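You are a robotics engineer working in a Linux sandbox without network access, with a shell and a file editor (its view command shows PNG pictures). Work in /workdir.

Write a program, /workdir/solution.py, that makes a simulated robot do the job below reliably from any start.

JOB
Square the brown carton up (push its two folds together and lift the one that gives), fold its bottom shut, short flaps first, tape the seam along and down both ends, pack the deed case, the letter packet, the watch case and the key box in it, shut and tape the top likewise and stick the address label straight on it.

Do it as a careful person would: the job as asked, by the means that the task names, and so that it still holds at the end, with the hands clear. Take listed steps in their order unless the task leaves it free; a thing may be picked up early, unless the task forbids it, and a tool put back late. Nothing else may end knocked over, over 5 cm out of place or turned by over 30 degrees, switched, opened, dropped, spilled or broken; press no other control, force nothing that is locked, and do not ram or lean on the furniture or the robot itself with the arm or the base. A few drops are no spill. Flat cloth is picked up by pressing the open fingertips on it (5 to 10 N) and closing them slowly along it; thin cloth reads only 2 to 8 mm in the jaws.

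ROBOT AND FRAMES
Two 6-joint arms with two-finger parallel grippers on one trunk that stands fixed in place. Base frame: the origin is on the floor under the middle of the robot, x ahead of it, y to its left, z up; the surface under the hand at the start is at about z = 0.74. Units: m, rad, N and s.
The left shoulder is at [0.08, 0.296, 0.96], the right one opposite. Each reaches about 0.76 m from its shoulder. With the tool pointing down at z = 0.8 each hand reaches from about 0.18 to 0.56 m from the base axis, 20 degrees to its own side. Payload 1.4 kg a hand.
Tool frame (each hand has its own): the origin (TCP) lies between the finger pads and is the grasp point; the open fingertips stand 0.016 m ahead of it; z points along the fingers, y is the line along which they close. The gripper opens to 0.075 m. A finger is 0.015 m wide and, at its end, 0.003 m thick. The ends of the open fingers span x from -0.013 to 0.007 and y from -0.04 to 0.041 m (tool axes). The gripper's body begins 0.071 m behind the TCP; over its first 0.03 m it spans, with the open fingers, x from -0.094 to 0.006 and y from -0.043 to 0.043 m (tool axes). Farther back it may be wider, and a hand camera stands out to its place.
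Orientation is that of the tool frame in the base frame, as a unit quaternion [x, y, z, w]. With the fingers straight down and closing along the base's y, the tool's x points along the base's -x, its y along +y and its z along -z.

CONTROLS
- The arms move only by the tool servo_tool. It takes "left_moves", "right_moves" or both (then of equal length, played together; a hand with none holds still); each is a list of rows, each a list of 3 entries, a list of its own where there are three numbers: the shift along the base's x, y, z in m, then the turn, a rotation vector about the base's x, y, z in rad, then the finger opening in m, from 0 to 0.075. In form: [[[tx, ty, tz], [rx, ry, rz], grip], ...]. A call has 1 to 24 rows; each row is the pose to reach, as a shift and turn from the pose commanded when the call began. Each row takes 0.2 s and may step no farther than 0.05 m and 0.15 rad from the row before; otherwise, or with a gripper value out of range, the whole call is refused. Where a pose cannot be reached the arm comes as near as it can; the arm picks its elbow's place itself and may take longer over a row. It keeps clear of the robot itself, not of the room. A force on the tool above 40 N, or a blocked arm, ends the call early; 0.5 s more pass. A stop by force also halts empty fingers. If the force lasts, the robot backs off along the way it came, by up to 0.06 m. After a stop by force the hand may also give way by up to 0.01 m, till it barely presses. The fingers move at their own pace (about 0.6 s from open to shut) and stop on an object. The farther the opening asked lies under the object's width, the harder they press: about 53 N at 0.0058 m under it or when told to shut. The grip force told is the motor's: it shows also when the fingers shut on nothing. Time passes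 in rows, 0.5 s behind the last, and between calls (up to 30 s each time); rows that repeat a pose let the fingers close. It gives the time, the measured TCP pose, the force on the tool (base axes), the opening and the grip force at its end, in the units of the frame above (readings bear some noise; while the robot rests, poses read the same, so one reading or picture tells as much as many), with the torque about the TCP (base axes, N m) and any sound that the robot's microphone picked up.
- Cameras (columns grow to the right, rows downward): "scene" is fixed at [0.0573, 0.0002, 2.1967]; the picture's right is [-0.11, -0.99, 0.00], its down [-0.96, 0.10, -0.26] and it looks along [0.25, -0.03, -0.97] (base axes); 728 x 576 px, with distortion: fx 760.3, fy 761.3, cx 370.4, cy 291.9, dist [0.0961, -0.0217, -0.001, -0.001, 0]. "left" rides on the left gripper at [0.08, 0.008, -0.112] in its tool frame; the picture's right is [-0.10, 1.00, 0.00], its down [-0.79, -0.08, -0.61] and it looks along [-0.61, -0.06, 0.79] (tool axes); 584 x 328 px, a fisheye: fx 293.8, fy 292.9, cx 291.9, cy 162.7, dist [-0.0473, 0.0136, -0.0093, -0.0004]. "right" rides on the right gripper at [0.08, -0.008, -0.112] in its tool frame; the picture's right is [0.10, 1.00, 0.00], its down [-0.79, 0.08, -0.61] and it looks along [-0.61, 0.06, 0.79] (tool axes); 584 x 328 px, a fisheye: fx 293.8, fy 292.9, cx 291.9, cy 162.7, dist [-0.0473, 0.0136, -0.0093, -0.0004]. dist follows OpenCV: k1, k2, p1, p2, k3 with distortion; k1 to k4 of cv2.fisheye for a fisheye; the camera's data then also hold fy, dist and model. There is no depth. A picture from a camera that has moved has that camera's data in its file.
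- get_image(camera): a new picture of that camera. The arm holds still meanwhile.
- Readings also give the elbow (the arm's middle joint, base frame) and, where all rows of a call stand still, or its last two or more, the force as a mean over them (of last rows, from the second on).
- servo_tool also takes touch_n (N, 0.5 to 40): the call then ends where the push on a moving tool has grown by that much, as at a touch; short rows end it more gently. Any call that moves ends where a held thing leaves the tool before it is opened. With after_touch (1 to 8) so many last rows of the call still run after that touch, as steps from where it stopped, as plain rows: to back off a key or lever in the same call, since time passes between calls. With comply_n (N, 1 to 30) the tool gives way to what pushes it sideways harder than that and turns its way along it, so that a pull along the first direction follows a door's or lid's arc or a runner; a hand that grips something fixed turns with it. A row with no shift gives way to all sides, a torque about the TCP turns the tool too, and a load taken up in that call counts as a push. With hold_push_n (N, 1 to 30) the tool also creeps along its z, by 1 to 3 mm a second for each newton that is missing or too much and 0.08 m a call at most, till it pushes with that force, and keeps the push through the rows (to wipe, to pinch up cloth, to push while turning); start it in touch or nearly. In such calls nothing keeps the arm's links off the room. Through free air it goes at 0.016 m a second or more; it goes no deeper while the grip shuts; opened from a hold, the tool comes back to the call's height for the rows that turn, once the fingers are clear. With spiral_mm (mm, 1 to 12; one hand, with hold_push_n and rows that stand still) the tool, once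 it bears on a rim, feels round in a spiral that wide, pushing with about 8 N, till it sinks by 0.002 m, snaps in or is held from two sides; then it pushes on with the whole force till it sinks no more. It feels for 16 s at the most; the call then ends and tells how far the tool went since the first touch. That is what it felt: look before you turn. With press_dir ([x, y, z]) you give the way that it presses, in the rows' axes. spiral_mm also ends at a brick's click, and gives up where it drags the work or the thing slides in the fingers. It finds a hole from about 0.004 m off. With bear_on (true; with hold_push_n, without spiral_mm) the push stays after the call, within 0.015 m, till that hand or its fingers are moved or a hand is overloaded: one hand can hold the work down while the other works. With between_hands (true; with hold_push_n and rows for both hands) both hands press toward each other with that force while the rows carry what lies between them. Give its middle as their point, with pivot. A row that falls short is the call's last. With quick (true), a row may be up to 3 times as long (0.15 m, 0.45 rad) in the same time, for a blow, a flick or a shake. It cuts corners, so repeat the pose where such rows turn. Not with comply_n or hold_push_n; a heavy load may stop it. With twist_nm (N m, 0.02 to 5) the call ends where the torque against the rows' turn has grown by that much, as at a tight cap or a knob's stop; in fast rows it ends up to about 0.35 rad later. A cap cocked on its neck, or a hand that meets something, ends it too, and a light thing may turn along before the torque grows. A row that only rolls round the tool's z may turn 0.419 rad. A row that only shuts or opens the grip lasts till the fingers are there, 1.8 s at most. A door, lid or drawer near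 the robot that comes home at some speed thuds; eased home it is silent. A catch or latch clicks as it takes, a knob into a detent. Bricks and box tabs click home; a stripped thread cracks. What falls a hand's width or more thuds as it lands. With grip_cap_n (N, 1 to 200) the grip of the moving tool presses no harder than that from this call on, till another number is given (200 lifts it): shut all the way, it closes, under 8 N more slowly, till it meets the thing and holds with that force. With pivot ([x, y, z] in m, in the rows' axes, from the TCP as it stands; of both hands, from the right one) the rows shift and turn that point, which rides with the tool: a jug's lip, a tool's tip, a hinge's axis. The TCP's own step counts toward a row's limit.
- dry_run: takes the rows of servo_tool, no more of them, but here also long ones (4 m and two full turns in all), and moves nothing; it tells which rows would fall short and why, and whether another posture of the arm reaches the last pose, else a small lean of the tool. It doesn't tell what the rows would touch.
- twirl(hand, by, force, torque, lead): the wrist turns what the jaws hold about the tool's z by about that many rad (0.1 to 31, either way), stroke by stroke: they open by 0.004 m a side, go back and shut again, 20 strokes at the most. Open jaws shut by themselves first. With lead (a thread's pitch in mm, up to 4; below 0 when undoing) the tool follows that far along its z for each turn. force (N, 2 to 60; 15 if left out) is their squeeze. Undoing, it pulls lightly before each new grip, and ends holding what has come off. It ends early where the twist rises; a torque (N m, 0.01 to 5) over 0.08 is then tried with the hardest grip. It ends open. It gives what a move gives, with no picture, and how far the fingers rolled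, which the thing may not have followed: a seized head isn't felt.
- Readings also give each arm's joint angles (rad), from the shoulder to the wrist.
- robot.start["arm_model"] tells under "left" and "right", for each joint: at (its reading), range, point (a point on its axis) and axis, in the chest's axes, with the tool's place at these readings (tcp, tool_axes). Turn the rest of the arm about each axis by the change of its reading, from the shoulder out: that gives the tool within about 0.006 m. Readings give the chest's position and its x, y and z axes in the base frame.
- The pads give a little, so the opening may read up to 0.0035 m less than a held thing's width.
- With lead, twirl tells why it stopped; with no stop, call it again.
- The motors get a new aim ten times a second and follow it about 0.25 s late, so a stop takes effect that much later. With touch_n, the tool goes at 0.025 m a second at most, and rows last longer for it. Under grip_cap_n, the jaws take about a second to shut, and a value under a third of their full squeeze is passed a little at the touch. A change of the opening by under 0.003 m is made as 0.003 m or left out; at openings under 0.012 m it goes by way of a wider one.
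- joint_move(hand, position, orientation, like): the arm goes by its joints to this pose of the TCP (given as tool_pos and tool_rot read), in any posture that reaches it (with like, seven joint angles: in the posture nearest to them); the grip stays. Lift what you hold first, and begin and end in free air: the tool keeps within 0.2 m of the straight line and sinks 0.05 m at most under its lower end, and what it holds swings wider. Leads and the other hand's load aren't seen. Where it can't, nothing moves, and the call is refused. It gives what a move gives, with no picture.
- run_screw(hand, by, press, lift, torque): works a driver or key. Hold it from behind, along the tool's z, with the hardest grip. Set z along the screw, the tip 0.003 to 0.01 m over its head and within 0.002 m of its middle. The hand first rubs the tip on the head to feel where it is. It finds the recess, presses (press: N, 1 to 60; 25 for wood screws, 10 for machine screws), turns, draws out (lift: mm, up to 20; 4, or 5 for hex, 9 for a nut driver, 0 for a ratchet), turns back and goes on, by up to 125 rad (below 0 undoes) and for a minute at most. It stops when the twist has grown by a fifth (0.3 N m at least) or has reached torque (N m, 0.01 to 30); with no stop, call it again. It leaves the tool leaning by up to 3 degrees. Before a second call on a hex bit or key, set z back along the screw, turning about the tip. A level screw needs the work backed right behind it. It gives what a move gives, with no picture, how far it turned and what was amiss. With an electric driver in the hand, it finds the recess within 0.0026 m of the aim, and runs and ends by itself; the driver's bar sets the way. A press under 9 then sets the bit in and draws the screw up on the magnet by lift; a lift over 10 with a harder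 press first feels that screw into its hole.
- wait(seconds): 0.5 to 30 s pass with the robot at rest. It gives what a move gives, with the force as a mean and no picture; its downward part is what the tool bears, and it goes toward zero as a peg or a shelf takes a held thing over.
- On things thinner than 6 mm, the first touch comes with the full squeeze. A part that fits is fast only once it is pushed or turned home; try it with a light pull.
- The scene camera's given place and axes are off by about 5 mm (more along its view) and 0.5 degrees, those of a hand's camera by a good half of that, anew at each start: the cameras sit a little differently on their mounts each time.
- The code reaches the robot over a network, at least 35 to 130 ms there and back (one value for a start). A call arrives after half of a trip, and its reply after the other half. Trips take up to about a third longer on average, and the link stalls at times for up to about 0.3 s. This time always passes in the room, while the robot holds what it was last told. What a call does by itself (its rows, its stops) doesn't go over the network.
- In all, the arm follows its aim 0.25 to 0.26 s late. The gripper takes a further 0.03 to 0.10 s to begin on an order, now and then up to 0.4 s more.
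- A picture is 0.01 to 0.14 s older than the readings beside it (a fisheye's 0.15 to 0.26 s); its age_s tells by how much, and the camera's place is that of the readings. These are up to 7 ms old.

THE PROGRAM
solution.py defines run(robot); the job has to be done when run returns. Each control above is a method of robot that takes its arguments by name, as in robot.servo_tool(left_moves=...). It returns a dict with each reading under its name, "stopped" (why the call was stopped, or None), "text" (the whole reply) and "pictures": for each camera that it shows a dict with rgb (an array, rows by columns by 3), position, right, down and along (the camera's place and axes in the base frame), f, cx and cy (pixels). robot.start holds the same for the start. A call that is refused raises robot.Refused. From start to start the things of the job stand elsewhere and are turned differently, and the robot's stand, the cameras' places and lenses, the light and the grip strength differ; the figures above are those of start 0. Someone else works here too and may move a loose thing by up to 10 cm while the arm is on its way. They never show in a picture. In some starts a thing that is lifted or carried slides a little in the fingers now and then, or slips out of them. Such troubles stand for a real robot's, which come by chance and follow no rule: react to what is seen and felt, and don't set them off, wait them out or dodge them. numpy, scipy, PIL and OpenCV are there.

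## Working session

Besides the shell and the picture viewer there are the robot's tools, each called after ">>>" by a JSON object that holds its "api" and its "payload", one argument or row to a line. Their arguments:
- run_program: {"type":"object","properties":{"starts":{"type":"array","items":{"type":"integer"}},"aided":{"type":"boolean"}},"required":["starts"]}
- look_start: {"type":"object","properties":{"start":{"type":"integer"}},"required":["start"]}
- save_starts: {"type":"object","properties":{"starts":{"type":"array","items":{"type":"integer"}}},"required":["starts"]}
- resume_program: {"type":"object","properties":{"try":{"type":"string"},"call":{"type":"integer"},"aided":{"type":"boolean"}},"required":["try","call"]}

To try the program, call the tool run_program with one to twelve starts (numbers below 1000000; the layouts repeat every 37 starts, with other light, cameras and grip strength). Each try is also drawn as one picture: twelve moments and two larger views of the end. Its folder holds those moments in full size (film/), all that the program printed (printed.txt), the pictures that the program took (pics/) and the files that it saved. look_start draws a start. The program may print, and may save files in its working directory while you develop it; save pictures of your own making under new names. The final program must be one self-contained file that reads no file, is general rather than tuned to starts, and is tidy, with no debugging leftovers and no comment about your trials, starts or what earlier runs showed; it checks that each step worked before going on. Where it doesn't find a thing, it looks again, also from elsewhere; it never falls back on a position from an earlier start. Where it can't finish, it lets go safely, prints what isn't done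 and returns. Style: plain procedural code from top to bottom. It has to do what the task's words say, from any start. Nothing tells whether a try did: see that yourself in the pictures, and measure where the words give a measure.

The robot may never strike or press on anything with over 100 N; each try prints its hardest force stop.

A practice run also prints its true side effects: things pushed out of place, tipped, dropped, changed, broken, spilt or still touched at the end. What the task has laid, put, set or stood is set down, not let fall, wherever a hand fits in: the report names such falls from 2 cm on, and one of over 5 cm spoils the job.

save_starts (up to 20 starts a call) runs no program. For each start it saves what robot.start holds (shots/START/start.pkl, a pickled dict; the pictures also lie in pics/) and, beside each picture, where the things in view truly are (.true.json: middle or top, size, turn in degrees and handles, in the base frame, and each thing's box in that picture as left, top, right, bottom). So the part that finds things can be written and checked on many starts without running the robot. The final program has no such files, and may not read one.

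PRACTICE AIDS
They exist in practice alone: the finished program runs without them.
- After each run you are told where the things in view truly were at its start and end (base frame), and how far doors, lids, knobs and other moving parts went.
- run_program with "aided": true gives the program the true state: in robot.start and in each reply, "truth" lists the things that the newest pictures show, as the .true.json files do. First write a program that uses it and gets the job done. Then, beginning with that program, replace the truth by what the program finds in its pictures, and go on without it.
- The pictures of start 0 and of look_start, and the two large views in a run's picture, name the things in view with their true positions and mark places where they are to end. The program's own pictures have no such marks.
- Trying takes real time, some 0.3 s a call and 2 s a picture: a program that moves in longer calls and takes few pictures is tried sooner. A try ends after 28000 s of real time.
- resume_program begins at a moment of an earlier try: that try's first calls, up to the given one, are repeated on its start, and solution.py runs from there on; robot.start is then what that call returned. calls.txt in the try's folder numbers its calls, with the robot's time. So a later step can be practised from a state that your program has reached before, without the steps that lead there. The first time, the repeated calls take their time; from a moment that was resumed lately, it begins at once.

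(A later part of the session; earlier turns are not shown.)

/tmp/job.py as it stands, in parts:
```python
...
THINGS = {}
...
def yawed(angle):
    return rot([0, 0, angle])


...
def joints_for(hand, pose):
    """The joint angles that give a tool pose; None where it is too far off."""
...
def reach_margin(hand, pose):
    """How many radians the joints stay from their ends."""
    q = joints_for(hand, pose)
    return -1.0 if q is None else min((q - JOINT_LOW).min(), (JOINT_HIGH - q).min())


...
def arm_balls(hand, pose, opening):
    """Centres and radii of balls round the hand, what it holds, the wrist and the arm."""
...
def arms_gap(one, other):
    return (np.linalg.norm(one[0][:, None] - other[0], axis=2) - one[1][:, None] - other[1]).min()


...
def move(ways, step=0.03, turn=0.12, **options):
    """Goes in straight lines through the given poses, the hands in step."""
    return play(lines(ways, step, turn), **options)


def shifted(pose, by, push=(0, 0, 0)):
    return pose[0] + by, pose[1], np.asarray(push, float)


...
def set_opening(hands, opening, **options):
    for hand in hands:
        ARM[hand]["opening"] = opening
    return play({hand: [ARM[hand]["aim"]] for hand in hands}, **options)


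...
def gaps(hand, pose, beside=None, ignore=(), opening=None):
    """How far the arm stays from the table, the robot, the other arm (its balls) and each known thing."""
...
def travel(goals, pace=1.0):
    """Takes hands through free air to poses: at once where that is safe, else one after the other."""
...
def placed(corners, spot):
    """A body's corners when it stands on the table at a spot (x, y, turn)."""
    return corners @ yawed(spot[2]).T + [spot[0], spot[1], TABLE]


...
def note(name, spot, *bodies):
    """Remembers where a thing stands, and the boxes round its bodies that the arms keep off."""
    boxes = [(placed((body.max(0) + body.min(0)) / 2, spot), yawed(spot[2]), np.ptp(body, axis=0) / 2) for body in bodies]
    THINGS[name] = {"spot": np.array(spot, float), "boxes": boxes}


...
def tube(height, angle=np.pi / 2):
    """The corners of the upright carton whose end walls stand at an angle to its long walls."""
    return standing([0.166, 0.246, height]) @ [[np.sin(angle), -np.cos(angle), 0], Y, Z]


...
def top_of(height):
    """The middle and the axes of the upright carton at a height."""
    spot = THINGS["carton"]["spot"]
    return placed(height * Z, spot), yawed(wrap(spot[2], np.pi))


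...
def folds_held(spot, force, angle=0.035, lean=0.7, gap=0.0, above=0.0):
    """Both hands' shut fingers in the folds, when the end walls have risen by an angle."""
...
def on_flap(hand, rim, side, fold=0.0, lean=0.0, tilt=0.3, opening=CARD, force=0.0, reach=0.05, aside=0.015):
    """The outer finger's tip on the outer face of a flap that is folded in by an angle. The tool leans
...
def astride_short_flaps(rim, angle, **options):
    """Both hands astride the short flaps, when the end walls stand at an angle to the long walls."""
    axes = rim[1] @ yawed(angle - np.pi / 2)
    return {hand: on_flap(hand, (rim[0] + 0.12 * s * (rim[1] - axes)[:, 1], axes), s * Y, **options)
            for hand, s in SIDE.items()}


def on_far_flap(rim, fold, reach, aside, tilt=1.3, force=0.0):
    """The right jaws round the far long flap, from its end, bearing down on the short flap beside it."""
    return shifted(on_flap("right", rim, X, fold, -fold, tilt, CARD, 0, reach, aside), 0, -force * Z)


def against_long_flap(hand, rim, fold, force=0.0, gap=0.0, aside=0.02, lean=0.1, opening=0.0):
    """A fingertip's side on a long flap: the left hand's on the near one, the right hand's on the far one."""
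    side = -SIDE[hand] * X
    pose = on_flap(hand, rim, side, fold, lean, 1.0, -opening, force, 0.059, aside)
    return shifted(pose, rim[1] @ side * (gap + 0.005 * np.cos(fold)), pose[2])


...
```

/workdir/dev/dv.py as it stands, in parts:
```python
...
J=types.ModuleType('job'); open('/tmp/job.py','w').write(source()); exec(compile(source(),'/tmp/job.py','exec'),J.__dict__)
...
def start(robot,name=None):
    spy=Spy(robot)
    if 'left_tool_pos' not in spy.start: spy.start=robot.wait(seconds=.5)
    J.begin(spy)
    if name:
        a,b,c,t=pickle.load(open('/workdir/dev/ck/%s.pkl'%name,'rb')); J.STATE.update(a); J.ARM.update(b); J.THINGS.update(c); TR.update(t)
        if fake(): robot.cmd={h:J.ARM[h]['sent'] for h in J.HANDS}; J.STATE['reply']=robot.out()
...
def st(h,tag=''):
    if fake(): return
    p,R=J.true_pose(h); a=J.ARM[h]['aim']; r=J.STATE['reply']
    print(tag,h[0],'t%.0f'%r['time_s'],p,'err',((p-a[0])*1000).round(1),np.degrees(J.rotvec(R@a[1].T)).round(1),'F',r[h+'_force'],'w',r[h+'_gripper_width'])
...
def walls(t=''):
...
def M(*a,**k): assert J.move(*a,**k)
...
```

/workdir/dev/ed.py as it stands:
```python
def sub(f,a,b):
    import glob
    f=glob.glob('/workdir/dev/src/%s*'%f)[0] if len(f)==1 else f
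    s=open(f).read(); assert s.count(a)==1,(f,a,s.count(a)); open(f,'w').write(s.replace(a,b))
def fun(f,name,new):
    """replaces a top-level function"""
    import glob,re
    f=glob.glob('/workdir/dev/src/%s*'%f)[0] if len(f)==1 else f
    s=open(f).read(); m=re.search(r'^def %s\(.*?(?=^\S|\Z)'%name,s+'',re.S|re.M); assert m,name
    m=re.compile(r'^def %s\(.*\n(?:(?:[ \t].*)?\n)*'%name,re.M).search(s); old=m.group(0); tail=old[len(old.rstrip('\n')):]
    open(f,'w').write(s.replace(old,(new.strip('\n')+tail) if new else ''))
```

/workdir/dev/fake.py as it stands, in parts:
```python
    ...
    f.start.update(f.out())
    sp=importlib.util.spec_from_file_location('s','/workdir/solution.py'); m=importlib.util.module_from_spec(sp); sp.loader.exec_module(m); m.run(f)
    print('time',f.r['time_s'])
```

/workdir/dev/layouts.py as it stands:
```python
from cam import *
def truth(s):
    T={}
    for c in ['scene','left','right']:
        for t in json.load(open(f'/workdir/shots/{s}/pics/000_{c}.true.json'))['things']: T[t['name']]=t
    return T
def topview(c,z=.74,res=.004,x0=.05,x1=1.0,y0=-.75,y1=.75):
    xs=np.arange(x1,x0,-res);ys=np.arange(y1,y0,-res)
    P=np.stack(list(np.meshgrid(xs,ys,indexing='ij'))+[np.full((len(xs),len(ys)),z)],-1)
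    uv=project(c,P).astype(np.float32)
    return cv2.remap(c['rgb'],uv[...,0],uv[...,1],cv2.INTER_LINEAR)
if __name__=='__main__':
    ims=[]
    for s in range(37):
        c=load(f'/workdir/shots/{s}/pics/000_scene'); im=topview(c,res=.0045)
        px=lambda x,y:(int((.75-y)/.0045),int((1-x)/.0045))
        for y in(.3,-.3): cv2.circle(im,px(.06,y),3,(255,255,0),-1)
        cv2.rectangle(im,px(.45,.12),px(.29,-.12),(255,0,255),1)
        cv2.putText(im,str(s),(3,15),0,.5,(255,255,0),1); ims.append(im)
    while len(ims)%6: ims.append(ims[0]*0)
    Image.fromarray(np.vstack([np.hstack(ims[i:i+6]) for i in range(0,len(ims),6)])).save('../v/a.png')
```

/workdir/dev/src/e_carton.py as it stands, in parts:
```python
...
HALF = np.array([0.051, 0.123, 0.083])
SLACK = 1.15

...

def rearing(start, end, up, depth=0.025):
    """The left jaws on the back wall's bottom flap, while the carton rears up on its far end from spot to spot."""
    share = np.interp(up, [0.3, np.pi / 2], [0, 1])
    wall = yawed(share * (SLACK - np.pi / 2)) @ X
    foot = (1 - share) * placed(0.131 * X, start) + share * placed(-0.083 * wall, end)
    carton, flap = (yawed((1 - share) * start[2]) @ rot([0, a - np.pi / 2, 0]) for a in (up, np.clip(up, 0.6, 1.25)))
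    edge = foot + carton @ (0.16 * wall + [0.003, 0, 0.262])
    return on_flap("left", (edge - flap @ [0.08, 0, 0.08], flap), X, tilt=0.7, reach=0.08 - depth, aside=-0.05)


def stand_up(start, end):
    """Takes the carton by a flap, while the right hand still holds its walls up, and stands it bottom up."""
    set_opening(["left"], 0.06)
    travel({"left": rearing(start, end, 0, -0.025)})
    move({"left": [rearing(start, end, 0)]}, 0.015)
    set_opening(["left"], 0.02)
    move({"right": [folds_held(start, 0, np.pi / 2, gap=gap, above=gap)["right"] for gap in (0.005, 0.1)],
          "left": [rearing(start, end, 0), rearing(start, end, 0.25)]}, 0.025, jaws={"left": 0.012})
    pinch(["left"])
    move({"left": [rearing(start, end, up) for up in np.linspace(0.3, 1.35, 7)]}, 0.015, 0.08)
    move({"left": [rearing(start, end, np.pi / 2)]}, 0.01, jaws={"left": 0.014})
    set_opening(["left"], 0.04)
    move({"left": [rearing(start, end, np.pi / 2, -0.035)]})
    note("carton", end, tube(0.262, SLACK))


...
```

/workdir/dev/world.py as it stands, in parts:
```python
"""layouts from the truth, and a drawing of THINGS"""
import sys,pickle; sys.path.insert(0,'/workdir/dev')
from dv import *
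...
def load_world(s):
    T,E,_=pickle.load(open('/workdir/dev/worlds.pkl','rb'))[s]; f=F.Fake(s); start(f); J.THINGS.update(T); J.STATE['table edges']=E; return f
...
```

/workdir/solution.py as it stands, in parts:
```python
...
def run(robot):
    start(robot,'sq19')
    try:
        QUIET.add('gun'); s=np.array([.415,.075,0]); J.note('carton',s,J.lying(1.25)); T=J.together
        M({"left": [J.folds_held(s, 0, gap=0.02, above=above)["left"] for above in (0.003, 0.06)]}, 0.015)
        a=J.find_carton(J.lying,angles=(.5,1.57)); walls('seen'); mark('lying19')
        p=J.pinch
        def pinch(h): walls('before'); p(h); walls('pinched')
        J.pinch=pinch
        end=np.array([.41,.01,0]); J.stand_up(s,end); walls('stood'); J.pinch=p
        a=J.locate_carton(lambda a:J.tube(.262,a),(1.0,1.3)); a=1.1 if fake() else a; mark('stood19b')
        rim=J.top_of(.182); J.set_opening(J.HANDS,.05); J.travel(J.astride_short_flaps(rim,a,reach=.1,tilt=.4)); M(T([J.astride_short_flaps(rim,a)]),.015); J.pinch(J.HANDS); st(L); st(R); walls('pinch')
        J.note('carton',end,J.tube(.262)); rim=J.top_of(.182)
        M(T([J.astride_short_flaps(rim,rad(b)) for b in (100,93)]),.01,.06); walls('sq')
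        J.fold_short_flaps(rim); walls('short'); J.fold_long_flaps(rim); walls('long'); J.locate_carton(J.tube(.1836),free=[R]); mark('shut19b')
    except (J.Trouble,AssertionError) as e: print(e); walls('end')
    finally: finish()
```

>>> {"api": "resume_program", "payload": {
  "try": "044_start19",
  "call": 58,
  "aided": true
}}

```text
start 19: the program ran to its end; ended at 117 s after 21 calls; force stops 0; side effects: none; picture: runs/080_start19/film.png
truly, at the start (base frame, m): brown carton middle [0.45, 0.122, 0.742], turned -94.0 degrees; deed case middle [0.489, -0.445, 0.758], turned 113.0 degrees; brown carton inside top [0.405, 0.125, 0.823], turned -94.0 degrees; letter packet middle [0.308, 0.481, 0.752], turned 110.0 degrees; watch case middle [0.425, 0.538, 0.756], turned -101.0 degrees; key box middle [0.429, 0.348, 0.753], turned 77.0 degrees; address label middle [0.54, 0.38, 0.815], turned -90.0 degrees; brown carton back bottom flap middle [0.348, -0.031, 0.751], turned to 0.0 degrees (shut 90.0, open 0.0); brown carton front bottom flap middle [0.359, 0.128, 0.742], turned to 0.0 degrees (shut 90.0, open 0.0); brown carton back wall middle [0.439, -0.037, 0.751], turned to 178.0 degrees (shut 90.0, open 0.0); brown carton left bottom flap middle [0.365, 0.168, 0.748], turned to 0.0 degrees (shut 90.0, open 0.0); brown carton left wall middle [0.453, 0.162, 0.748], turned to 2.0 degrees (shut 90.0, open 0.0); label feeder middle [0.566, 0.38, 0.777], turned -90.0 degrees; brown carton back top flap middle [0.53, -0.043, 0.751], turned to 0.0 degrees (shut 90.0, open 0.0); brown carton left top flap middle [0.54, 0.157, 0.748], turned to 0.0 degrees (shut 90.0, open 0.0); brown carton front top flap middle [0.541, 0.116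, 0.742], turned to 0.0 degrees (shut 90.0, open 0.0)
truly, at the end (base frame, m): brown carton middle [0.469, 0.104, 0.871], turned -94.0 degrees; deed case middle [0.489, -0.445, 0.758], turned 113.0 degrees; brown carton inside top [0.551, 0.098, 0.916], turned -94.0 degrees; letter packet middle [0.308, 0.481, 0.752], turned 110.0 degrees; watch case middle [0.425, 0.538, 0.756], turned -101.0 degrees; key box middle [0.429, 0.348, 0.753], turned 77.0 degrees; address label middle [0.54, 0.38, 0.815], turned -90.0 degrees; brown carton right bottom flap middle [0.512, -0.079, 0.959], turned to -0.7 degrees (shut 90.0, open 0.0); brown carton back bottom flap middle [0.574, -0.02, 0.963], turned to 1.4 degrees (shut 90.0, open 0.0); brown carton right wall middle [0.512, -0.079, 0.871], turned to 43.3 degrees (shut 90.0, open 0.0); brown carton front bottom flap middle [0.469, 0.104, 0.963], turned to 0.1 degrees (shut 90.0, open 0.0); brown carton back wall middle [0.575, -0.02, 0.871], turned to 136.7 degrees (shut 90.0, open 0.0); brown carton left bottom flap middle [0.532, 0.163, 0.959], turned to 0.0 degrees (shut 90.0, open 0.0); brown carton right top flap middle [0.512, -0.079, 0.784], turned to 0.3 degrees (shut 90.0, open 0.0); brown carton back top flap middle [0.574, -0.02, 0.78], turned to 0.4 degrees (shut 90.0, open 0.0); brown carton left wall middle [0.532, 0.163, 0.871], turned to 43.3 degrees (shut 90.0, open 0.0)
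truly, parts that move: brown carton back bottom flap turns from 90 (shut) to 0 (open) degrees: 0 at the start, -6.1 to 3 on the way, 1.4 at the end; brown carton front bottom flap turns from 90 (shut) to 0 (open) degrees: 0 at the start, 0 to 0.1 on the way, 0.1 at the end; brown carton back wall turns from 90 (shut) to 0 (open) degrees: 178 at the start, 82.2 to 178 on the way, 136.7 at the end; brown carton left bottom flap turns from 90 (shut) to 0 (open) degrees: 0 at the start, 0 to 0 on the way, 0 at the end; brown carton left wall turns from 90 (shut) to 0 (open) degrees: 2 at the start, 2 to 97.8 on the way, 43.3 at the end; brown carton back top flap turns from 90 (shut) to 0 (open) degrees: 0 at the start, 0 to 0.4 on the way, 0.4 at the end; brown carton left top flap turns from 90 (shut) to 0 (open) degrees: 0 at the start, 0 to 0 on the way, 0 at the end; brown carton front top flap turns from 90 (shut) to 0 (open) degrees: 0 at the start, 0 to 0 on the way, 0 at the end
  carton t92 93 [0.42  0.079 0.006] 0.99 [ 0.914  2.318  7.728 14.664] true None
seen t92 [0.9, 0.1, -1.4] [-0.1, -1.4, 7.8] a [92.3] l[0.423, 0.207, 0.824] r[0.425, -0.037, 0.824]
before t105 [-0.5, -0.7, -0.7] [-0.3, -0.2, 0.0] a [50.19999999999999] l[0.444, 0.251, 0.846] r[0.431, 0.008, 0.844] bb -2
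pinched t106 [-0.3, -0.7, -1.7] [-1.0, -0.6, -0.2] a [41.099999999999994] l[0.439, 0.259, 0.847] r[0.425, 0.017, 0.844] bb -6
stood t114 [-1.5, 0.7, -0.3] [-0.4, -0.1, 0.7] a [43.3] l[0.532, 0.163, 0.871] r[0.512, -0.079, 0.871] bb 1
  carton t114 45 [ 0.517  0.04  -0.079] 0.98 [ 0.581  1.309  9.383 11.492] true ([0.551, 0.098, 0.916], -94.0) bb 1
there is no free way for the arm
end t116 [0.7, -0.8, -0.3] [0.4, 0.5, -0.6] a [43.3] l[0.532, 0.163, 0.871] r[0.512, -0.079, 0.871] bb 1
```

```bash
cd /workdir; cat > /tmp/e.py <<'EOF'
import sys; sys.path.insert(0,'/workdir/dev')
from ed import *
sub('e','SLACK = 1.15','SLACK = 0.75')
fun('e','rearing','''
def rearing(start, end, up, depth=0.025):
    """The left jaws on the back wall's bottom flap, while the carton sags and rears up on its far end from spot to spot."""
    share = np.interp(up, [0.3, np.pi / 2], [0, 1])
    wall = yawed(np.interp(up, [0, 0.5], [0, SLACK - np.pi / 2])) @ X
    foot = (1 - share) * placed(0.131 * X, start) + share * placed(-0.083 * wall, end) + 0.012 * np.sin(np.pi * share) * Z
    carton, flap = (yawed((1 - share) * start[2]) @ rot([0, a - np.pi / 2, 0]) for a in (up, max(up, 0.6)))
    edge = foot + carton @ (0.16 * wall + [0.003, 0, 0.262])
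    return on_flap("left", (edge - flap @ [0.08, 0, 0.08], flap), X, tilt=0.7, reach=0.08 - depth, aside=0.015 - 0.6 * start[1])
''')
fun('e','stand_up','''
def stand_up(start, end):
    """Takes the carton by a flap, while the right hand still holds its walls up, and stands it bottom up."""
    set_opening(["left"], 0.06)
    travel({"left": rearing(start, end, 0, -0.025)})
    move({"left": [rearing(start, end, 0)]}, 0.015)
    set_opening(["left"], 0.02)
    move({"right": [folds_held(start, 0, angle, gap=gap, above=gap)["right"] for angle, gap in ((1.5, 0.005), (1.2, 0.05), (1.0, 0.12))],
          "left": [rearing(start, end, up) for up in (0.03, 0.2, 0.45)]}, 0.025, jaws={"left": 0.012})
    pinch(["left"])
    move({"left": [rearing(start, end, up) for up in np.linspace(0.6, np.pi / 2, 7)]}, 0.015, 0.08)
    set_opening(["left"], 0.05)
    move({"left": [shifted(rearing(start, end, np.pi / 2, -0.03), 0.04 * Y)]})
    note("carton", end, tube(0.262, SLACK))
''')
sub('solution.py',"J.stand_up(s,end)","J.stand_up(s,np.array([.385,s[1]-.02,0]))")
sub('solution.py',"(1.0,1.3)); a=1.1","(.6,1.0)); a=.75")
EOF
python /tmp/e.py; python dev/fake.py 19
cat > /tmp/t.py <<'EOF'
import sys; sys.path.insert(0,'/workdir/dev')
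from world import *
load_world(19); J.THINGS.clear()
stages = [(0, -0.025), (0,), *zip(np.linspace(0.45, np.pi / 2, 3))]
for x,xe in ((.42,.385),(.445,.41)):
  for y in (-.03,0.02,.075,.12):
        s,e=np.array([x,y,0]),np.array([xe,y-.02,0])
        P=[J.rearing(s,e,*t) for t in stages]+[J.shifted(J.rearing(s,e,np.pi/2,-.03),.04*Y)]
        A=[J.astride_short_flaps((J.placed(.182*Z,e),np.eye(3)),a,**k) for a in(.55,.9) for k in({},dict(reach=.1,tilt=.4))]
        print(x,y,np.array([J.gaps(L,p,opening=.05)[1] for p in P[:3]]),np.array([J.reach_margin(L,p) for p in P]).round(2),[round(min(J.reach_margin(h,a[h]) for a in A),2) for h in J.HANDS],'%.3f'%min(J.arms_gap(*(J.arm_balls(h,a[h],.05) for h in J.HANDS)) for a in A))
EOF
python /tmp/t.py
```

```text
   WARN {('r', 'ik'): (-0.045, 9, 10)} run:12 stand_up:928
   WARN {('r', 'ik'): (-0.045, 0, 1)} run:14 set_opening:292
there is no free way for the arm
time 20.400000000000002
0.42 -0.03 [0.019 0.021 0.082] [0.31 0.32 0.89 1.12 0.46 0.19] [np.float64(0.35), np.float64(-0.04)] 0.051
0.42 0.02 [0.019 0.021 0.083] [0.25 0.25 0.81 1.13 0.48 0.21] [np.float64(0.34), np.float64(-0.14)] 0.051
0.42 0.075 [0.019 0.021 0.084] [0.18 0.18 0.74 1.14 0.49 0.22] [np.float64(0.31), np.float64(-0.32)] 0.051
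0.42 0.12 [0.019 0.021 0.084] [0.13 0.13 0.68 1.14 0.49 0.22] [np.float64(0.26), -1.0] 0.051
0.445 -0.03 [0.032 0.04  0.082] [ 0.34  0.36  0.94  1.1   0.18 -1.  ] [np.float64(0.31), np.float64(-0.06)] 0.051
0.445 0.02 [0.032 0.04  0.083] [ 0.28  0.3   0.87  1.11  0.35 -1.  ] [np.float64(0.31), np.float64(-0.18)] 0.051
0.445 0.075 [0.032 0.04  0.083] [0.21 0.23 0.79 1.12 0.38 0.06] [np.float64(0.29), -1.0] 0.051
0.445 0.12 [0.032 0.04  0.084] [0.16 0.18 0.73 1.1  0.4  0.08] [np.float64(0.25), -1.0] 0.051
```

```bash
cd /workdir; cat > /tmp/e.py <<'EOF'
import sys; sys.path.insert(0,'/workdir/dev')
from ed import *
sub('e','yawed((1 - share) * start[2]) @','yawed(start[2] + share * (end[2] - start[2])) @')
sub('e','''[folds_held(start, 0, angle, gap=gap, above=gap)["right"] for angle, gap in ((1.5, 0.005), (1.2, 0.05), (1.0, 0.12))]''','''[folds_held(start, 0, 1.5 - 4 * gap, 0.7 - 2 * gap, gap, gap)["right"] for gap in (0.005, 0.05, 0.12)]''')
sub('solution.py',"[.385,s[1]-.02,0]","[.41,s[1]-.06,.6]")
sub('solution.py',"J.note('carton',end,J.tube(.262)); rim=J.top_of(.182)\n        M(T([J.astride_short_flaps(rim,rad(b)) for b in (100,93)]),.01,.06)",
 "s=J.THINGS['carton']['spot']; J.note('carton',end,J.tube(.262)); rim=J.top_of(.182)\n        M(T([J.astride_short_flaps((J.placed(.182*Z,n),J.yawed(n[2])),n[3]) for n in [*np.linspace([*s,a],[*end,1.75],6),[*end,1.62]]]),.01,.06)")
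EOF
python /tmp/e.py; python dev/fake.py 19; sed -i 's/y-.02,0\]/y-.06,.6]/; s/np.eye(3)/J.yawed(.6)/; s/(.42,.385),(.445,.41)/(.42,.41),(.445,.43)/; s/round(min(J.reach_margin(h,a\[h\]) for a in A),2)/"%.2f"%min(J.reach_margin(h,a[h]) for a in A)/' /tmp/t.py; python /tmp/t.py
```

```text
   WARN {('r', 'ik'): (-0.023, 9, 10)} run:12 stand_up:928
   WARN {('r', 'ik'): (-0.023, 0, 1)} run:14 set_opening:292
   WARN {('r', 'ik'): (-0.067, 3, 4)} run:17 fold_long_flaps:1085
time 91.0
0.42 -0.03 [0.019 0.021 0.081] [0.31 0.32 1.02 0.83 0.72 0.58] ['0.24', '0.21'] 0.051
0.42 0.02 [0.019 0.021 0.082] [0.25 0.25 0.94 0.92 0.73 0.57] ['0.31', '0.11'] 0.051
0.42 0.075 [0.019 0.021 0.083] [0.18 0.18 0.86 1.   0.72 0.54] ['0.35', '-0.08'] 0.051
0.42 0.12 [0.019 0.021 0.083] [0.13 0.13 0.8  1.06 0.7  0.5 ] ['0.38', '-1.00'] 0.051
0.445 -0.03 [0.032 0.04  0.08 ] [0.34 0.36 1.06 0.74 0.57 0.44] ['0.23', '0.16'] 0.051
0.445 0.02 [0.032 0.04  0.081] [0.28 0.3  0.99 0.83 0.58 0.42] ['0.31', '0.05'] 0.051
0.445 0.075 [0.032 0.04  0.082] [0.21 0.23 0.91 0.91 0.57 0.36] ['0.36', '-1.00'] 0.051
0.445 0.12 [0.032 0.04  0.083] [0.16 0.18 0.85 0.97 0.53 0.28] ['0.39', '-1.00'] 0.051
```

```bash
cd /workdir; cat > /tmp/t.py <<'EOF'
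import sys; sys.path.insert(0,'/workdir/dev')
from world import *
load_world(19); J.THINGS.clear()
for xe in (.39,.41,.43):
  for y in (-.08,-.04,0):
    o=[]
    for yaw in (.3,.45,.6):
        s,e=np.array([.43,.075,0]),np.array([xe,y,yaw])
        P=[J.rearing(s,e,np.pi/2),J.shifted(J.rearing(s,e,np.pi/2,-.03),.04*Y)]
        A=[J.astride_short_flaps((J.placed(.182*Z,e),J.yawed(yaw)),a,**k) for a in(.55,.9) for k in({},dict(reach=.1,tilt=.4))]
        o.append(' '.join(['%5.2f'%min(J.reach_margin(L,p) for p in P)]+["%5.2f"%min(J.reach_margin(h,a[h]) for a in A) for h in J.HANDS]))
    print(xe,y,' | '.join(o),J.joints_for(R,A[1][R]))
print(J.joints_for(R,J.folds_held([.415,.075,0],0,1.02,.46,.12,.12)[R]))
rim=(np.array([.41,.01,.922]),np.eye(3))
for p in (J.on_far_flap(rim, 0.25, 0.05, 0.08, 1.2), J.on_far_flap(rim, 0.25, 0.055, 0.15, 1.15),J.against_long_flap("right", rim, 0, gap=0.02, aside=0.15),J.against_long_flap("right", rim, 0, gap=0.02)): print(J.joints_for(R,p))
EOF
python /tmp/t.py; sed -n 1085p /tmp/job.py
```

```text
0.39 -0.08 -1.00  0.36  0.14 | -1.00  0.32  0.19 |  0.08  0.25  0.23 [0.376 0.369 1.174 1.31  1.853 0.755]
0.39 -0.04  0.13  0.40  0.07 |  0.33  0.36  0.12 |  0.47  0.30  0.16 [0.47  0.457 1.045 1.379 1.878 0.85 ]
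0.39 0  0.41  0.41 -0.02 |  0.51  0.38  0.03 |  0.58  0.33  0.06 [0.556 0.576 0.859 1.474 1.899 0.938]
0.41 -0.08 -1.00  0.35  0.12 | -1.00  0.32  0.16 | -1.00  0.25  0.19 [0.357 0.456 1.05  1.343 1.848 0.737]
0.41 -0.04 -1.00  0.39  0.04 | -1.00  0.36  0.09 |  0.23  0.31  0.11 [0.448 0.55  0.903 1.422 1.873 0.828]
0.41 0  0.19  0.41 -0.06 |  0.37  0.39 -0.03 |  0.50  0.34 -0.01 [0.531 0.691 0.667 1.543 1.894 0.913]
0.43 -0.08 -1.00  0.34  0.09 | -1.00  0.31  0.12 | -1.00  0.25  0.15 [0.34  0.555 0.899 1.391 1.843 0.72 ]
0.43 -0.04 -1.00  0.38 -0.00 | -1.00  0.36  0.03 | -1.00  0.31  0.05 [0.428 0.665 0.715 1.489 1.867 0.808]
0.43 0 -1.00  0.40 -0.14 | -0.06  0.39 -0.13 |  0.27  0.35 -1.00 None
[-0.071  0.524  1.094  1.559  1.112 -0.079]
[ 0.188  0.369  1.744  0.387  0.454 -1.144]
[ 0.027  0.391  1.617  0.827  0.428 -1.509]
[ 0.061  0.916  0.628  1.603  0.568 -1.458]
[ 0.325  0.879  0.719  1.16   0.619 -0.991]
    move({"right": [against_long_flap("right", rim, 0, gap=0.02, aside=0.15)]}, jaws={"right": 0})
```

```bash
cd /workdir; cat > /tmp/e.py <<'EOF'
import sys; sys.path.insert(0,'/workdir/dev')
from ed import *
sub('e','0.7 - 2 * gap, gap, gap)','0.7 - 2 * gap, gap, 0.6 * gap)')
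sub('f','gap=0.02, aside=0.15)]}','gap=0.02, aside=0.15, lean=-0.1)]}')
sub('solution.py',"[.41,s[1]-.06,.6]","[.40,-.02,.6]")
sub('solution.py',"reach=.1,tilt=.4","reach=.1,tilt=.5")
EOF
python /tmp/e.py; python dev/fake.py 19
```

```text
time 90.6
```

>>> {"api": "resume_program", "payload": {
  "try": "044_start19",
  "call": 58,
  "aided": true
}}

```text
start 19: the program ran to its end; ended at 116 s after 20 calls; force stops 0; side effects: none; picture: runs/081_start19/film.png
truly, at the start (base frame, m): brown carton middle [0.45, 0.122, 0.742], turned -94.0 degrees; deed case middle [0.489, -0.445, 0.758], turned 113.0 degrees; brown carton inside top [0.405, 0.125, 0.823], turned -94.0 degrees; letter packet middle [0.308, 0.481, 0.752], turned 110.0 degrees; watch case middle [0.425, 0.538, 0.756], turned -101.0 degrees; key box middle [0.429, 0.348, 0.753], turned 77.0 degrees; address label middle [0.54, 0.38, 0.815], turned -90.0 degrees; brown carton back bottom flap middle [0.348, -0.031, 0.751], turned to 0.0 degrees (shut 90.0, open 0.0); brown carton front bottom flap middle [0.359, 0.128, 0.742], turned to 0.0 degrees (shut 90.0, open 0.0); brown carton back wall middle [0.439, -0.037, 0.751], turned to 178.0 degrees (shut 90.0, open 0.0); brown carton left bottom flap middle [0.365, 0.168, 0.748], turned to 0.0 degrees (shut 90.0, open 0.0); brown carton left wall middle [0.453, 0.162, 0.748], turned to 2.0 degrees (shut 90.0, open 0.0); label feeder middle [0.566, 0.38, 0.777], turned -90.0 degrees; brown carton back top flap middle [0.53, -0.043, 0.751], turned to 0.0 degrees (shut 90.0, open 0.0); brown carton left top flap middle [0.54, 0.157, 0.748], turned to 0.0 degrees (shut 90.0, open 0.0); brown carton front top flap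 middle [0.541, 0.116, 0.742], turned to 0.0 degrees (shut 90.0, open 0.0)
truly, at the end (base frame, m): brown carton middle [0.399, 0.095, 0.871], turned -61.0 degrees; deed case middle [0.489, -0.445, 0.758], turned 113.0 degrees; brown carton inside top [0.47, 0.135, 0.916], turned -61.0 degrees; letter packet middle [0.308, 0.481, 0.752], turned 110.0 degrees; watch case middle [0.425, 0.538, 0.756], turned -101.0 degrees; key box middle [0.429, 0.348, 0.753], turned 77.0 degrees; address label middle [0.54, 0.38, 0.815], turned -90.0 degrees; brown carton right bottom flap middle [0.53, -0.045, 0.959], turned to -1.3 degrees (shut 90.0, open 0.0); brown carton back bottom flap middle [0.546, 0.029, 0.963], turned to 1.4 degrees (shut 90.0, open 0.0); brown carton front bottom flap middle [0.399, 0.095, 0.963], turned to 0.2 degrees (shut 90.0, open 0.0); brown carton right wall middle [0.53, -0.044, 0.871], turned to 35.7 degrees (shut 90.0, open 0.0); brown carton back wall middle [0.547, 0.029, 0.871], turned to 144.3 degrees (shut 90.0, open 0.0); brown carton left bottom flap middle [0.415, 0.169, 0.959], turned to 0.0 degrees (shut 90.0, open 0.0); red tape gun middle [0.452, -0.311, 0.769], turned 5.0 degrees; brown carton left wall middle [0.415, 0.169, 0.871], turned to 35.7 degrees (shut 90.0, open 0.0); brown carton right top flap middle [0.53, -0.044, 0.784], turned to 0.5 degrees (shut 90.0, open 0.0)
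truly, parts that move: brown carton back bottom flap turns from 90 (shut) to 0 (open) degrees: 0 at the start, -6.1 to 5.2 on the way, 1.4 at the end; brown carton front bottom flap turns from 90 (shut) to 0 (open) degrees: 0 at the start, 0 to 0.2 on the way, 0.2 at the end; brown carton back wall turns from 90 (shut) to 0 (open) degrees: 178 at the start, 82.1 to 178 on the way, 144.3 at the end; brown carton left bottom flap turns from 90 (shut) to 0 (open) degrees: 0 at the start, 0 to 0 on the way, 0 at the end; brown carton left wall turns from 90 (shut) to 0 (open) degrees: 2 at the start, 2 to 97.9 on the way, 35.7 at the end; brown carton back top flap turns from 90 (shut) to 0 (open) degrees: 0 at the start, 0 to 0 on the way, 0 at the end; brown carton left top flap turns from 90 (shut) to 0 (open) degrees: 0 at the start, 0 to 0 on the way, 0 at the end; brown carton front top flap turns from 90 (shut) to 0 (open) degrees: 0 at the start, 0 to 0 on the way, 0 at the end
  carton t92 92 [0.42  0.079 0.006] 0.99 [ 0.913  2.405  7.731 15.163] true None
seen t92 [0.7, 0.1, -1.3] [-0.1, -1.4, 7.8] a [92.3] l[0.423, 0.207, 0.824] r[0.425, -0.037, 0.824]
before t105 [-0.9, 1.6, -0.4] [0.6, 0.3, -0.1] a [56.5] l[0.439, 0.14, 0.846] r[0.474, -0.1, 0.844] bb -2
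pinched t106 [0.5, -0.7, 0.3] [0.1, -0.5, 0.2] a [43.0] r[0.459, -0.094, 0.842] b[0.478, -0.03, 0.895] bb -6
stood t113 [1.6, -0.8, 1.3] [-0.6, -0.5, 0.2] a [35.7] l[0.415, 0.169, 0.872] r[0.531, -0.044, 0.872] rb -1 bb 1
  carton t113 36 [0.465 0.064 0.508] 0.80 [ 1.245  2.431 17.866 17.431] true ([0.47, 0.135, 0.916], -61.0) rb -1 bb 1
there is no free way for the arm
end t116 [0.5, -0.5, -0.5] [-0.1, 0.0, -0.5] a [35.7] l[0.415, 0.169, 0.871] r[0.53, -0.044, 0.871] rb -1 bb 1
```

```bash
cd /workdir; cat runs/081*/calls.txt | tail -22 | tr '\n' ';'; python dev/sheet.py 081 film/ 3 1.3 150,0,550,330 -9:
```

```text
57 89.1 s get_image;58 90.3 s wait;59 92.1 s servo_tool;60 92.2 s get_image;61 92.5 s get_image;62 93.6 s wait;63 94.8 s servo_tool;64 99.8 s servo_tool;65 101.1 s servo_tool;66 102.1 s servo_tool;67 104.7 s servo_tool;68 104.8 s get_image;69 105.8 s servo_tool;70 105.9 s get_image;71 110.7 s servo_tool;72 111.7 s servo_tool;73 112.9 s servo_tool;74 113.0 s get_image;75 113.1 s get_image;76 114.4 s wait;77 115.5 s servo_tool;78 115.6 s get_image;/workdir/runs/081_start19 9 (1560, 1287)
```

View /workdir/v/a.png

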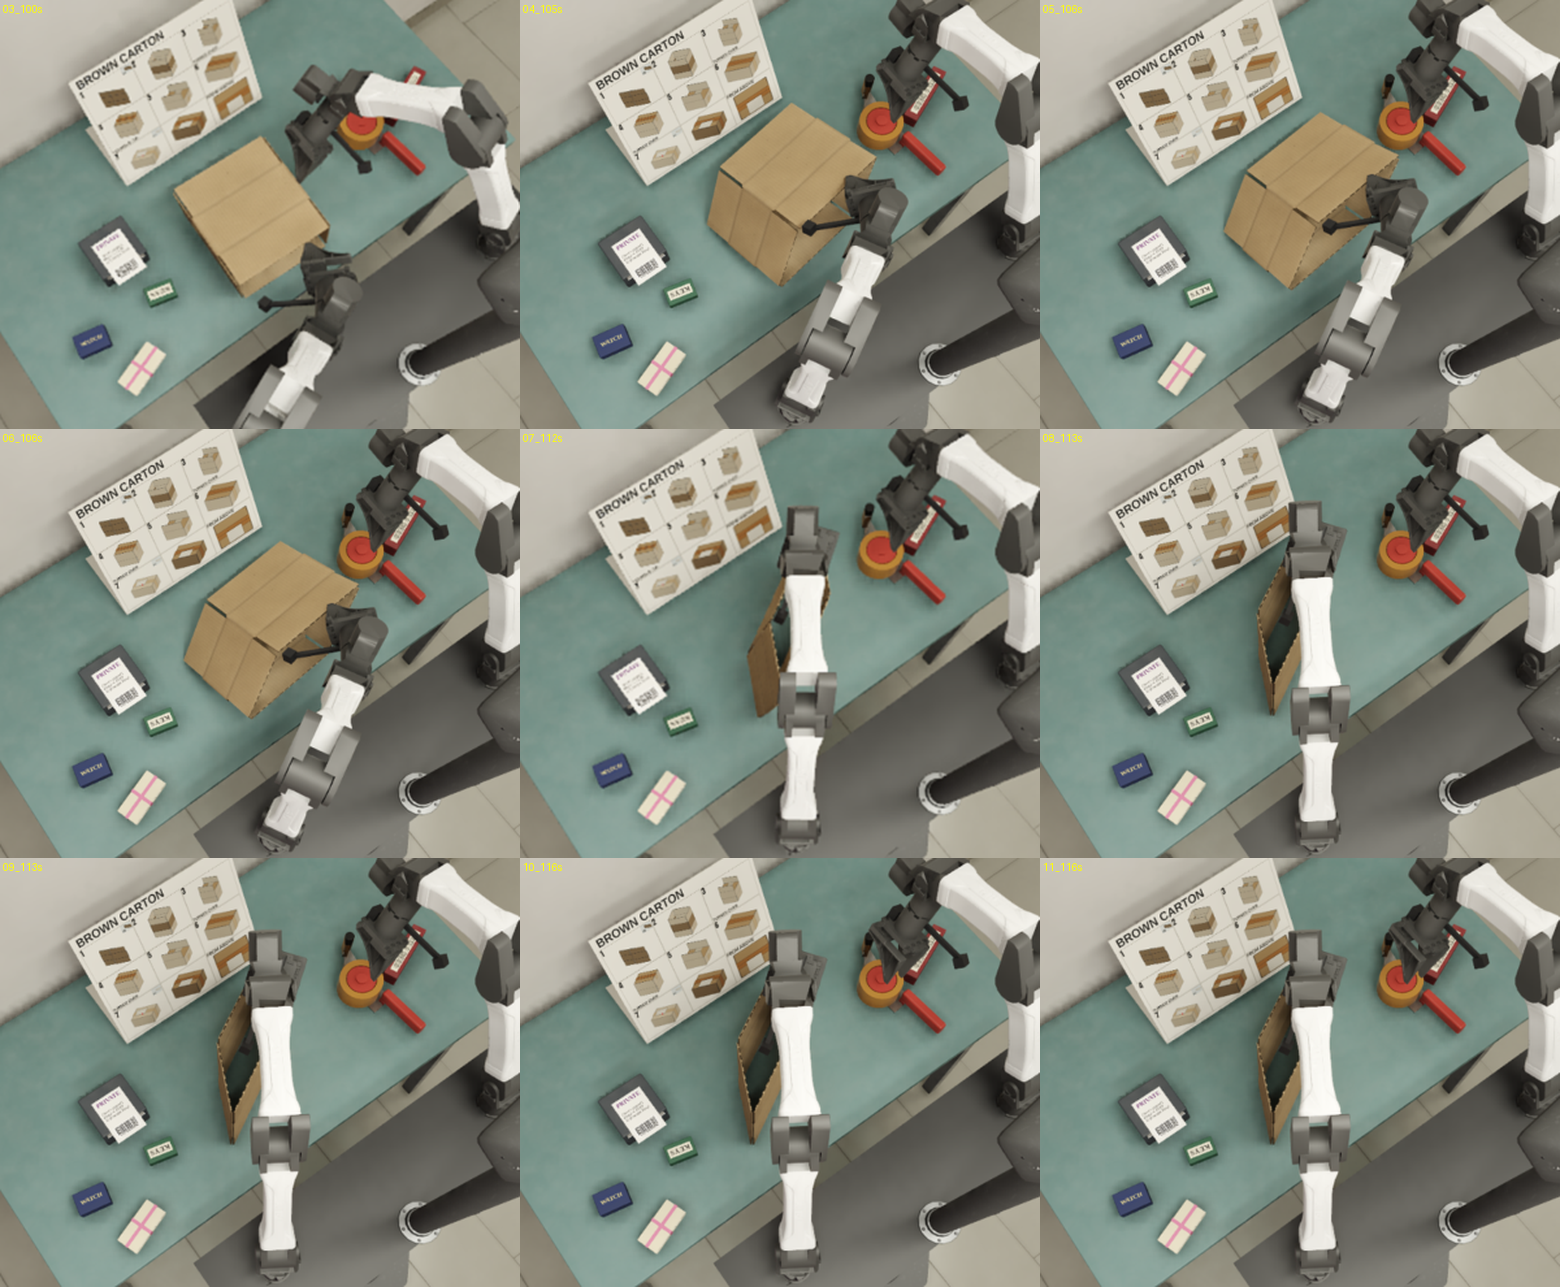

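```bash
cd /workdir; cat > /tmp/e.py <<'EOF'
import sys; sys.path.insert(0,'/workdir/dev')
from ed import *
sub('e','def rearing(start, end, up, depth=0.025)','def rearing(start, end, up, depth=0.035)')
sub('e','np.interp(up, [0.3, np.pi / 2], [0, 1])','np.interp(up, [0.5, np.pi / 2], [0, 1])')
sub('e','0.012 * np.sin(np.pi * share)','0.02 * np.sin(np.pi * share ** 2)')
sub('e','0.025, jaws={"left": 0.012})','0.02, jaws={"left": 0})')
sub('e','np.linspace(0.6, np.pi / 2, 7)]','np.linspace(0.6, np.pi / 2, 10)]')
sub('solution.py',"        J.pinch=pinch\n","        J.pinch=pinch\n        so=J.set_opening\n        def set_opening(h,w,**k): walls('jaws'); st(L); so(h,w,**k)\n        J.set_opening=set_opening\n")
sub('solution.py',"J.pinch=p\n","J.pinch=p; J.set_opening=so\n")
EOF
python /tmp/e.py; python dev/fake.py 19
```

```text
time 90.8
```

>>> {"api": "resume_program", "payload": {
  "try": "044_start19",
  "call": 58,
  "aided": true
}}

```text
start 19: the program ran to its end; ended at 191 s after 61 calls; force stops 0; side effects: cp carton back bottom is still touched; cp carton front bottom is still touched; picture: runs/082_start19/film.png
truly, at the start (base frame, m): brown carton middle [0.45, 0.122, 0.742], turned -94.0 degrees; deed case middle [0.489, -0.445, 0.758], turned 113.0 degrees; brown carton inside top [0.405, 0.125, 0.823], turned -94.0 degrees; letter packet middle [0.308, 0.481, 0.752], turned 110.0 degrees; watch case middle [0.425, 0.538, 0.756], turned -101.0 degrees; key box middle [0.429, 0.348, 0.753], turned 77.0 degrees; address label middle [0.54, 0.38, 0.815], turned -90.0 degrees; brown carton back bottom flap middle [0.348, -0.031, 0.751], turned to 0.0 degrees (shut 90.0, open 0.0); brown carton front bottom flap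 middle [0.359, 0.128, 0.742], turned to 0.0 degrees (shut 90.0, open 0.0); brown carton back wall middle [0.439, -0.037, 0.751], turned to 178.0 degrees (shut 90.0, open 0.0); brown carton left bottom flap middle [0.365, 0.168, 0.748], turned to 0.0 degrees (shut 90.0, open 0.0); brown carton left wall middle [0.453, 0.162, 0.748], turned to 2.0 degrees (shut 90.0, open 0.0); label feeder middle [0.566, 0.38, 0.777], turned -90.0 degrees; brown carton back top flap middle [0.53, -0.043, 0.751], turned to 0.0 degrees (shut 90.0, open 0.0); brown carton left top flap middle [0.54, 0.157, 0.748], turned to 0.0 degrees (shut 90.0, open 0.0); brown carton front top flap middle [0.541, 0.116, 0.742], turned to 0.0 degrees (shut 90.0, open 0.0)
truly, at the end (base frame, m): brown carton middle [0.342, 0.021, 0.871], turned -95.0 degrees; deed case middle [0.489, -0.445, 0.758], turned 113.0 degrees; brown carton inside top [0.423, 0.014, 0.916], turned -95.0 degrees; letter packet middle [0.308, 0.481, 0.752], turned 110.0 degrees; watch case middle [0.425, 0.538, 0.756], turned -101.0 degrees; key box middle [0.429, 0.348, 0.753], turned 77.0 degrees; address label middle [0.54, 0.38, 0.815], turned -90.0 degrees; brown carton left bottom flap middle [0.428, 0.092, 0.918], turned to 90.0 degrees (shut 90.0, open 0.0); brown carton right bottom flap middle [0.417, -0.07, 0.918], turned to 90.0 degrees (shut 90.0, open 0.0); brown carton left wall middle [0.434, 0.132, 0.871], turned to 87.6 degrees (shut 90.0, open 0.0); brown carton front bottom flap middle [0.382, 0.018, 0.922], turned to 90.3 degrees (shut 90.0, open 0.0); brown carton right wall middle [0.412, -0.111, 0.871], turned to 87.6 degrees (shut 90.0, open 0.0); brown carton back bottom flap middle [0.463, 0.004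, 0.922], turned to 90.3 degrees (shut 90.0, open 0.0); brown carton left top flap middle [0.434, 0.133, 0.784], turned to -0.9 degrees (shut 90.0, open 0.0); brown carton back wall middle [0.504, 0.0, 0.871], turned to 92.4 degrees (shut 90.0, open 0.0); brown carton right top flap middle [0.412, -0.11, 0.784], turned to 0.4 degrees (shut 90.0, open 0.0)
truly, parts that move: brown carton back bottom flap turns from 90 (shut) to 0 (open) degrees: 0 at the start, -3.2 to 90.3 on the way, 90.3 at the end; brown carton front bottom flap turns from 90 (shut) to 0 (open) degrees: 0 at the start, -0.2 to 90.3 on the way, 90.3 at the end; brown carton back wall turns from 90 (shut) to 0 (open) degrees: 178 at the start, 82.5 to 178 on the way, 92.4 at the end; brown carton left bottom flap turns from 90 (shut) to 0 (open) degrees: 0 at the start, 0 to 94.6 on the way, 90 at the end; brown carton left wall turns from 90 (shut) to 0 (open) degrees: 2 at the start, 2 to 97.5 on the way, 87.6 at the end; brown carton back top flap turns from 90 (shut) to 0 (open) degrees: 0 at the start, -0.2 to 7.2 on the way, 6.9 at the end; brown carton left top flap turns from 90 (shut) to 0 (open) degrees: 0 at the start, -1.1 to 0 on the way, -0.9 at the end; brown carton front top flap turns from 90 (shut) to 0 (open) degrees: 0 at the start, 0 to 10.3 on the way, 1.8 at the end
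  carton t92 93 [0.42  0.079 0.006] 0.99 [ 0.914  2.318  7.728 14.664] true None
seen t92 [0.9, 0.1, -1.4] [-0.1, -1.4, 7.8] a [92.3] l[0.423, 0.207, 0.824] r[0.425, -0.037, 0.824]
jaws t94 [-0.4, 0.1, -0.7] [-0.3, -1.2, 7.7] a [92.3] l[0.423, 0.207, 0.824] r[0.425, -0.037, 0.824]
 l t94 [0.412 0.225 0.814] err [-0.5 -0.5 -0.5] [ 0.4 -0.   0.1] F [-0.4, 0.1, -0.7] w 0.0
jaws t102 [-0.3, 1.0, 0.4] [-1.1, -0.7, 6.4] a [96.1] l[0.435, 0.201, 0.823] r[0.425, -0.043, 0.823] bb 1
 l t102 [0.305 0.058 0.89 ] err [-0.   0.4 -0.6] [0.3 0.  0.1] F [-0.3, 1.0, 0.4] w 0.0597
before t105 [-1.1, 1.0, -0.4] [0.2, 0.5, -0.1] a [35.900000000000006] r[0.461, -0.07, 0.844] b[0.486, -0.013, 0.888] bb -3
jaws t105 [-1.1, 1.0, -0.4] [0.2, 0.5, -0.1] a [35.900000000000006] r[0.461, -0.07, 0.844] b[0.486, -0.013, 0.888] bb -3
 l t105 [ 0.384 -0.049  0.95 ] err [-0.4  1.3 -0.3] [-0.1 -0.3  0.4] F [-1.1, 1.0, -0.4] w 0.0027
pinched t106 [-0.9, 0.6, 0.4] [-0.8, 0.1, -0.7] a [36.0] r[0.461, -0.07, 0.844] b[0.486, -0.013, 0.888] bb -3
jaws t112 [0.3, 1.2, 11.3] [-0.5, 0.2, -0.8] a [37.0] r[0.467, -0.093, 0.871] b[0.48, -0.017, 0.871] rb -2 bb 2
 l t112 [ 0.493 -0.05   0.987] err [ 4.  -1.6  9.5] [-0.1 -2.2 -1.3] F [0.3, 1.2, 11.3] w 0.0029
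stood t114 [-0.9, 0.0, -2.3] [-0.6, -0.2, -0.9] a [38.5] l[0.34, 0.113, 0.871] r[0.465, -0.095, 0.871] rb -2 bb 1
  carton t114 40 [0.399 0.005 0.533] 0.84 [ 1.799  1.658 14.19  12.819] true ([0.395, 0.078, 0.916], -58.0) rb -2 bb 1
 l t122 [0.318 0.117 0.983] err [ 0.8 -0.5  0.4] [ 0.2 -0.3  0.2] F [-0.3, -0.3, 1.4] w 0.0025
 r t122 [ 0.438 -0.093  0.981] err [-0.  -0.6 -1.3] [-0.5  0.   0.1] F [-0.6, 0.0, 0.8] w 0.0025
pinch t122 [-0.3, -0.3, 1.4] [-0.6, 0.0, 0.8] a [36.9] l[0.338, 0.112, 0.872] r[0.469, -0.092, 0.872] bb 1 lt -1
sq t126 [-1.8, 1.0, 0.3] [-0.4, -1.5, -0.2] a [88.9] l[0.406, 0.137, 0.872] r[0.423, -0.106, 0.873] lb 2 bb 1 lt -1
short t156 [0.2, 0.8, -0.8] [0.0, -6.7, 16.2] a [92.3] l[0.407, 0.141, 0.884] r[0.402, -0.103, 0.871] lb 94 rb 95 bb 33
long t189 [-1.0, -0.3, 15.5] [0.2, 0.1, -1.8] a [87.6] l[0.434, 0.132, 0.871] r[0.412, -0.111, 0.871] lb 90 rb 90 fb 90 bb 90
  carton t189 90 [ 0.419  0.011 -0.087] 0.97 [  0.475   0.908   6.811 200.   ] true ([0.423, 0.014, 0.916], -95.0) lb 90 rb 90 fb 90 bb 90
```

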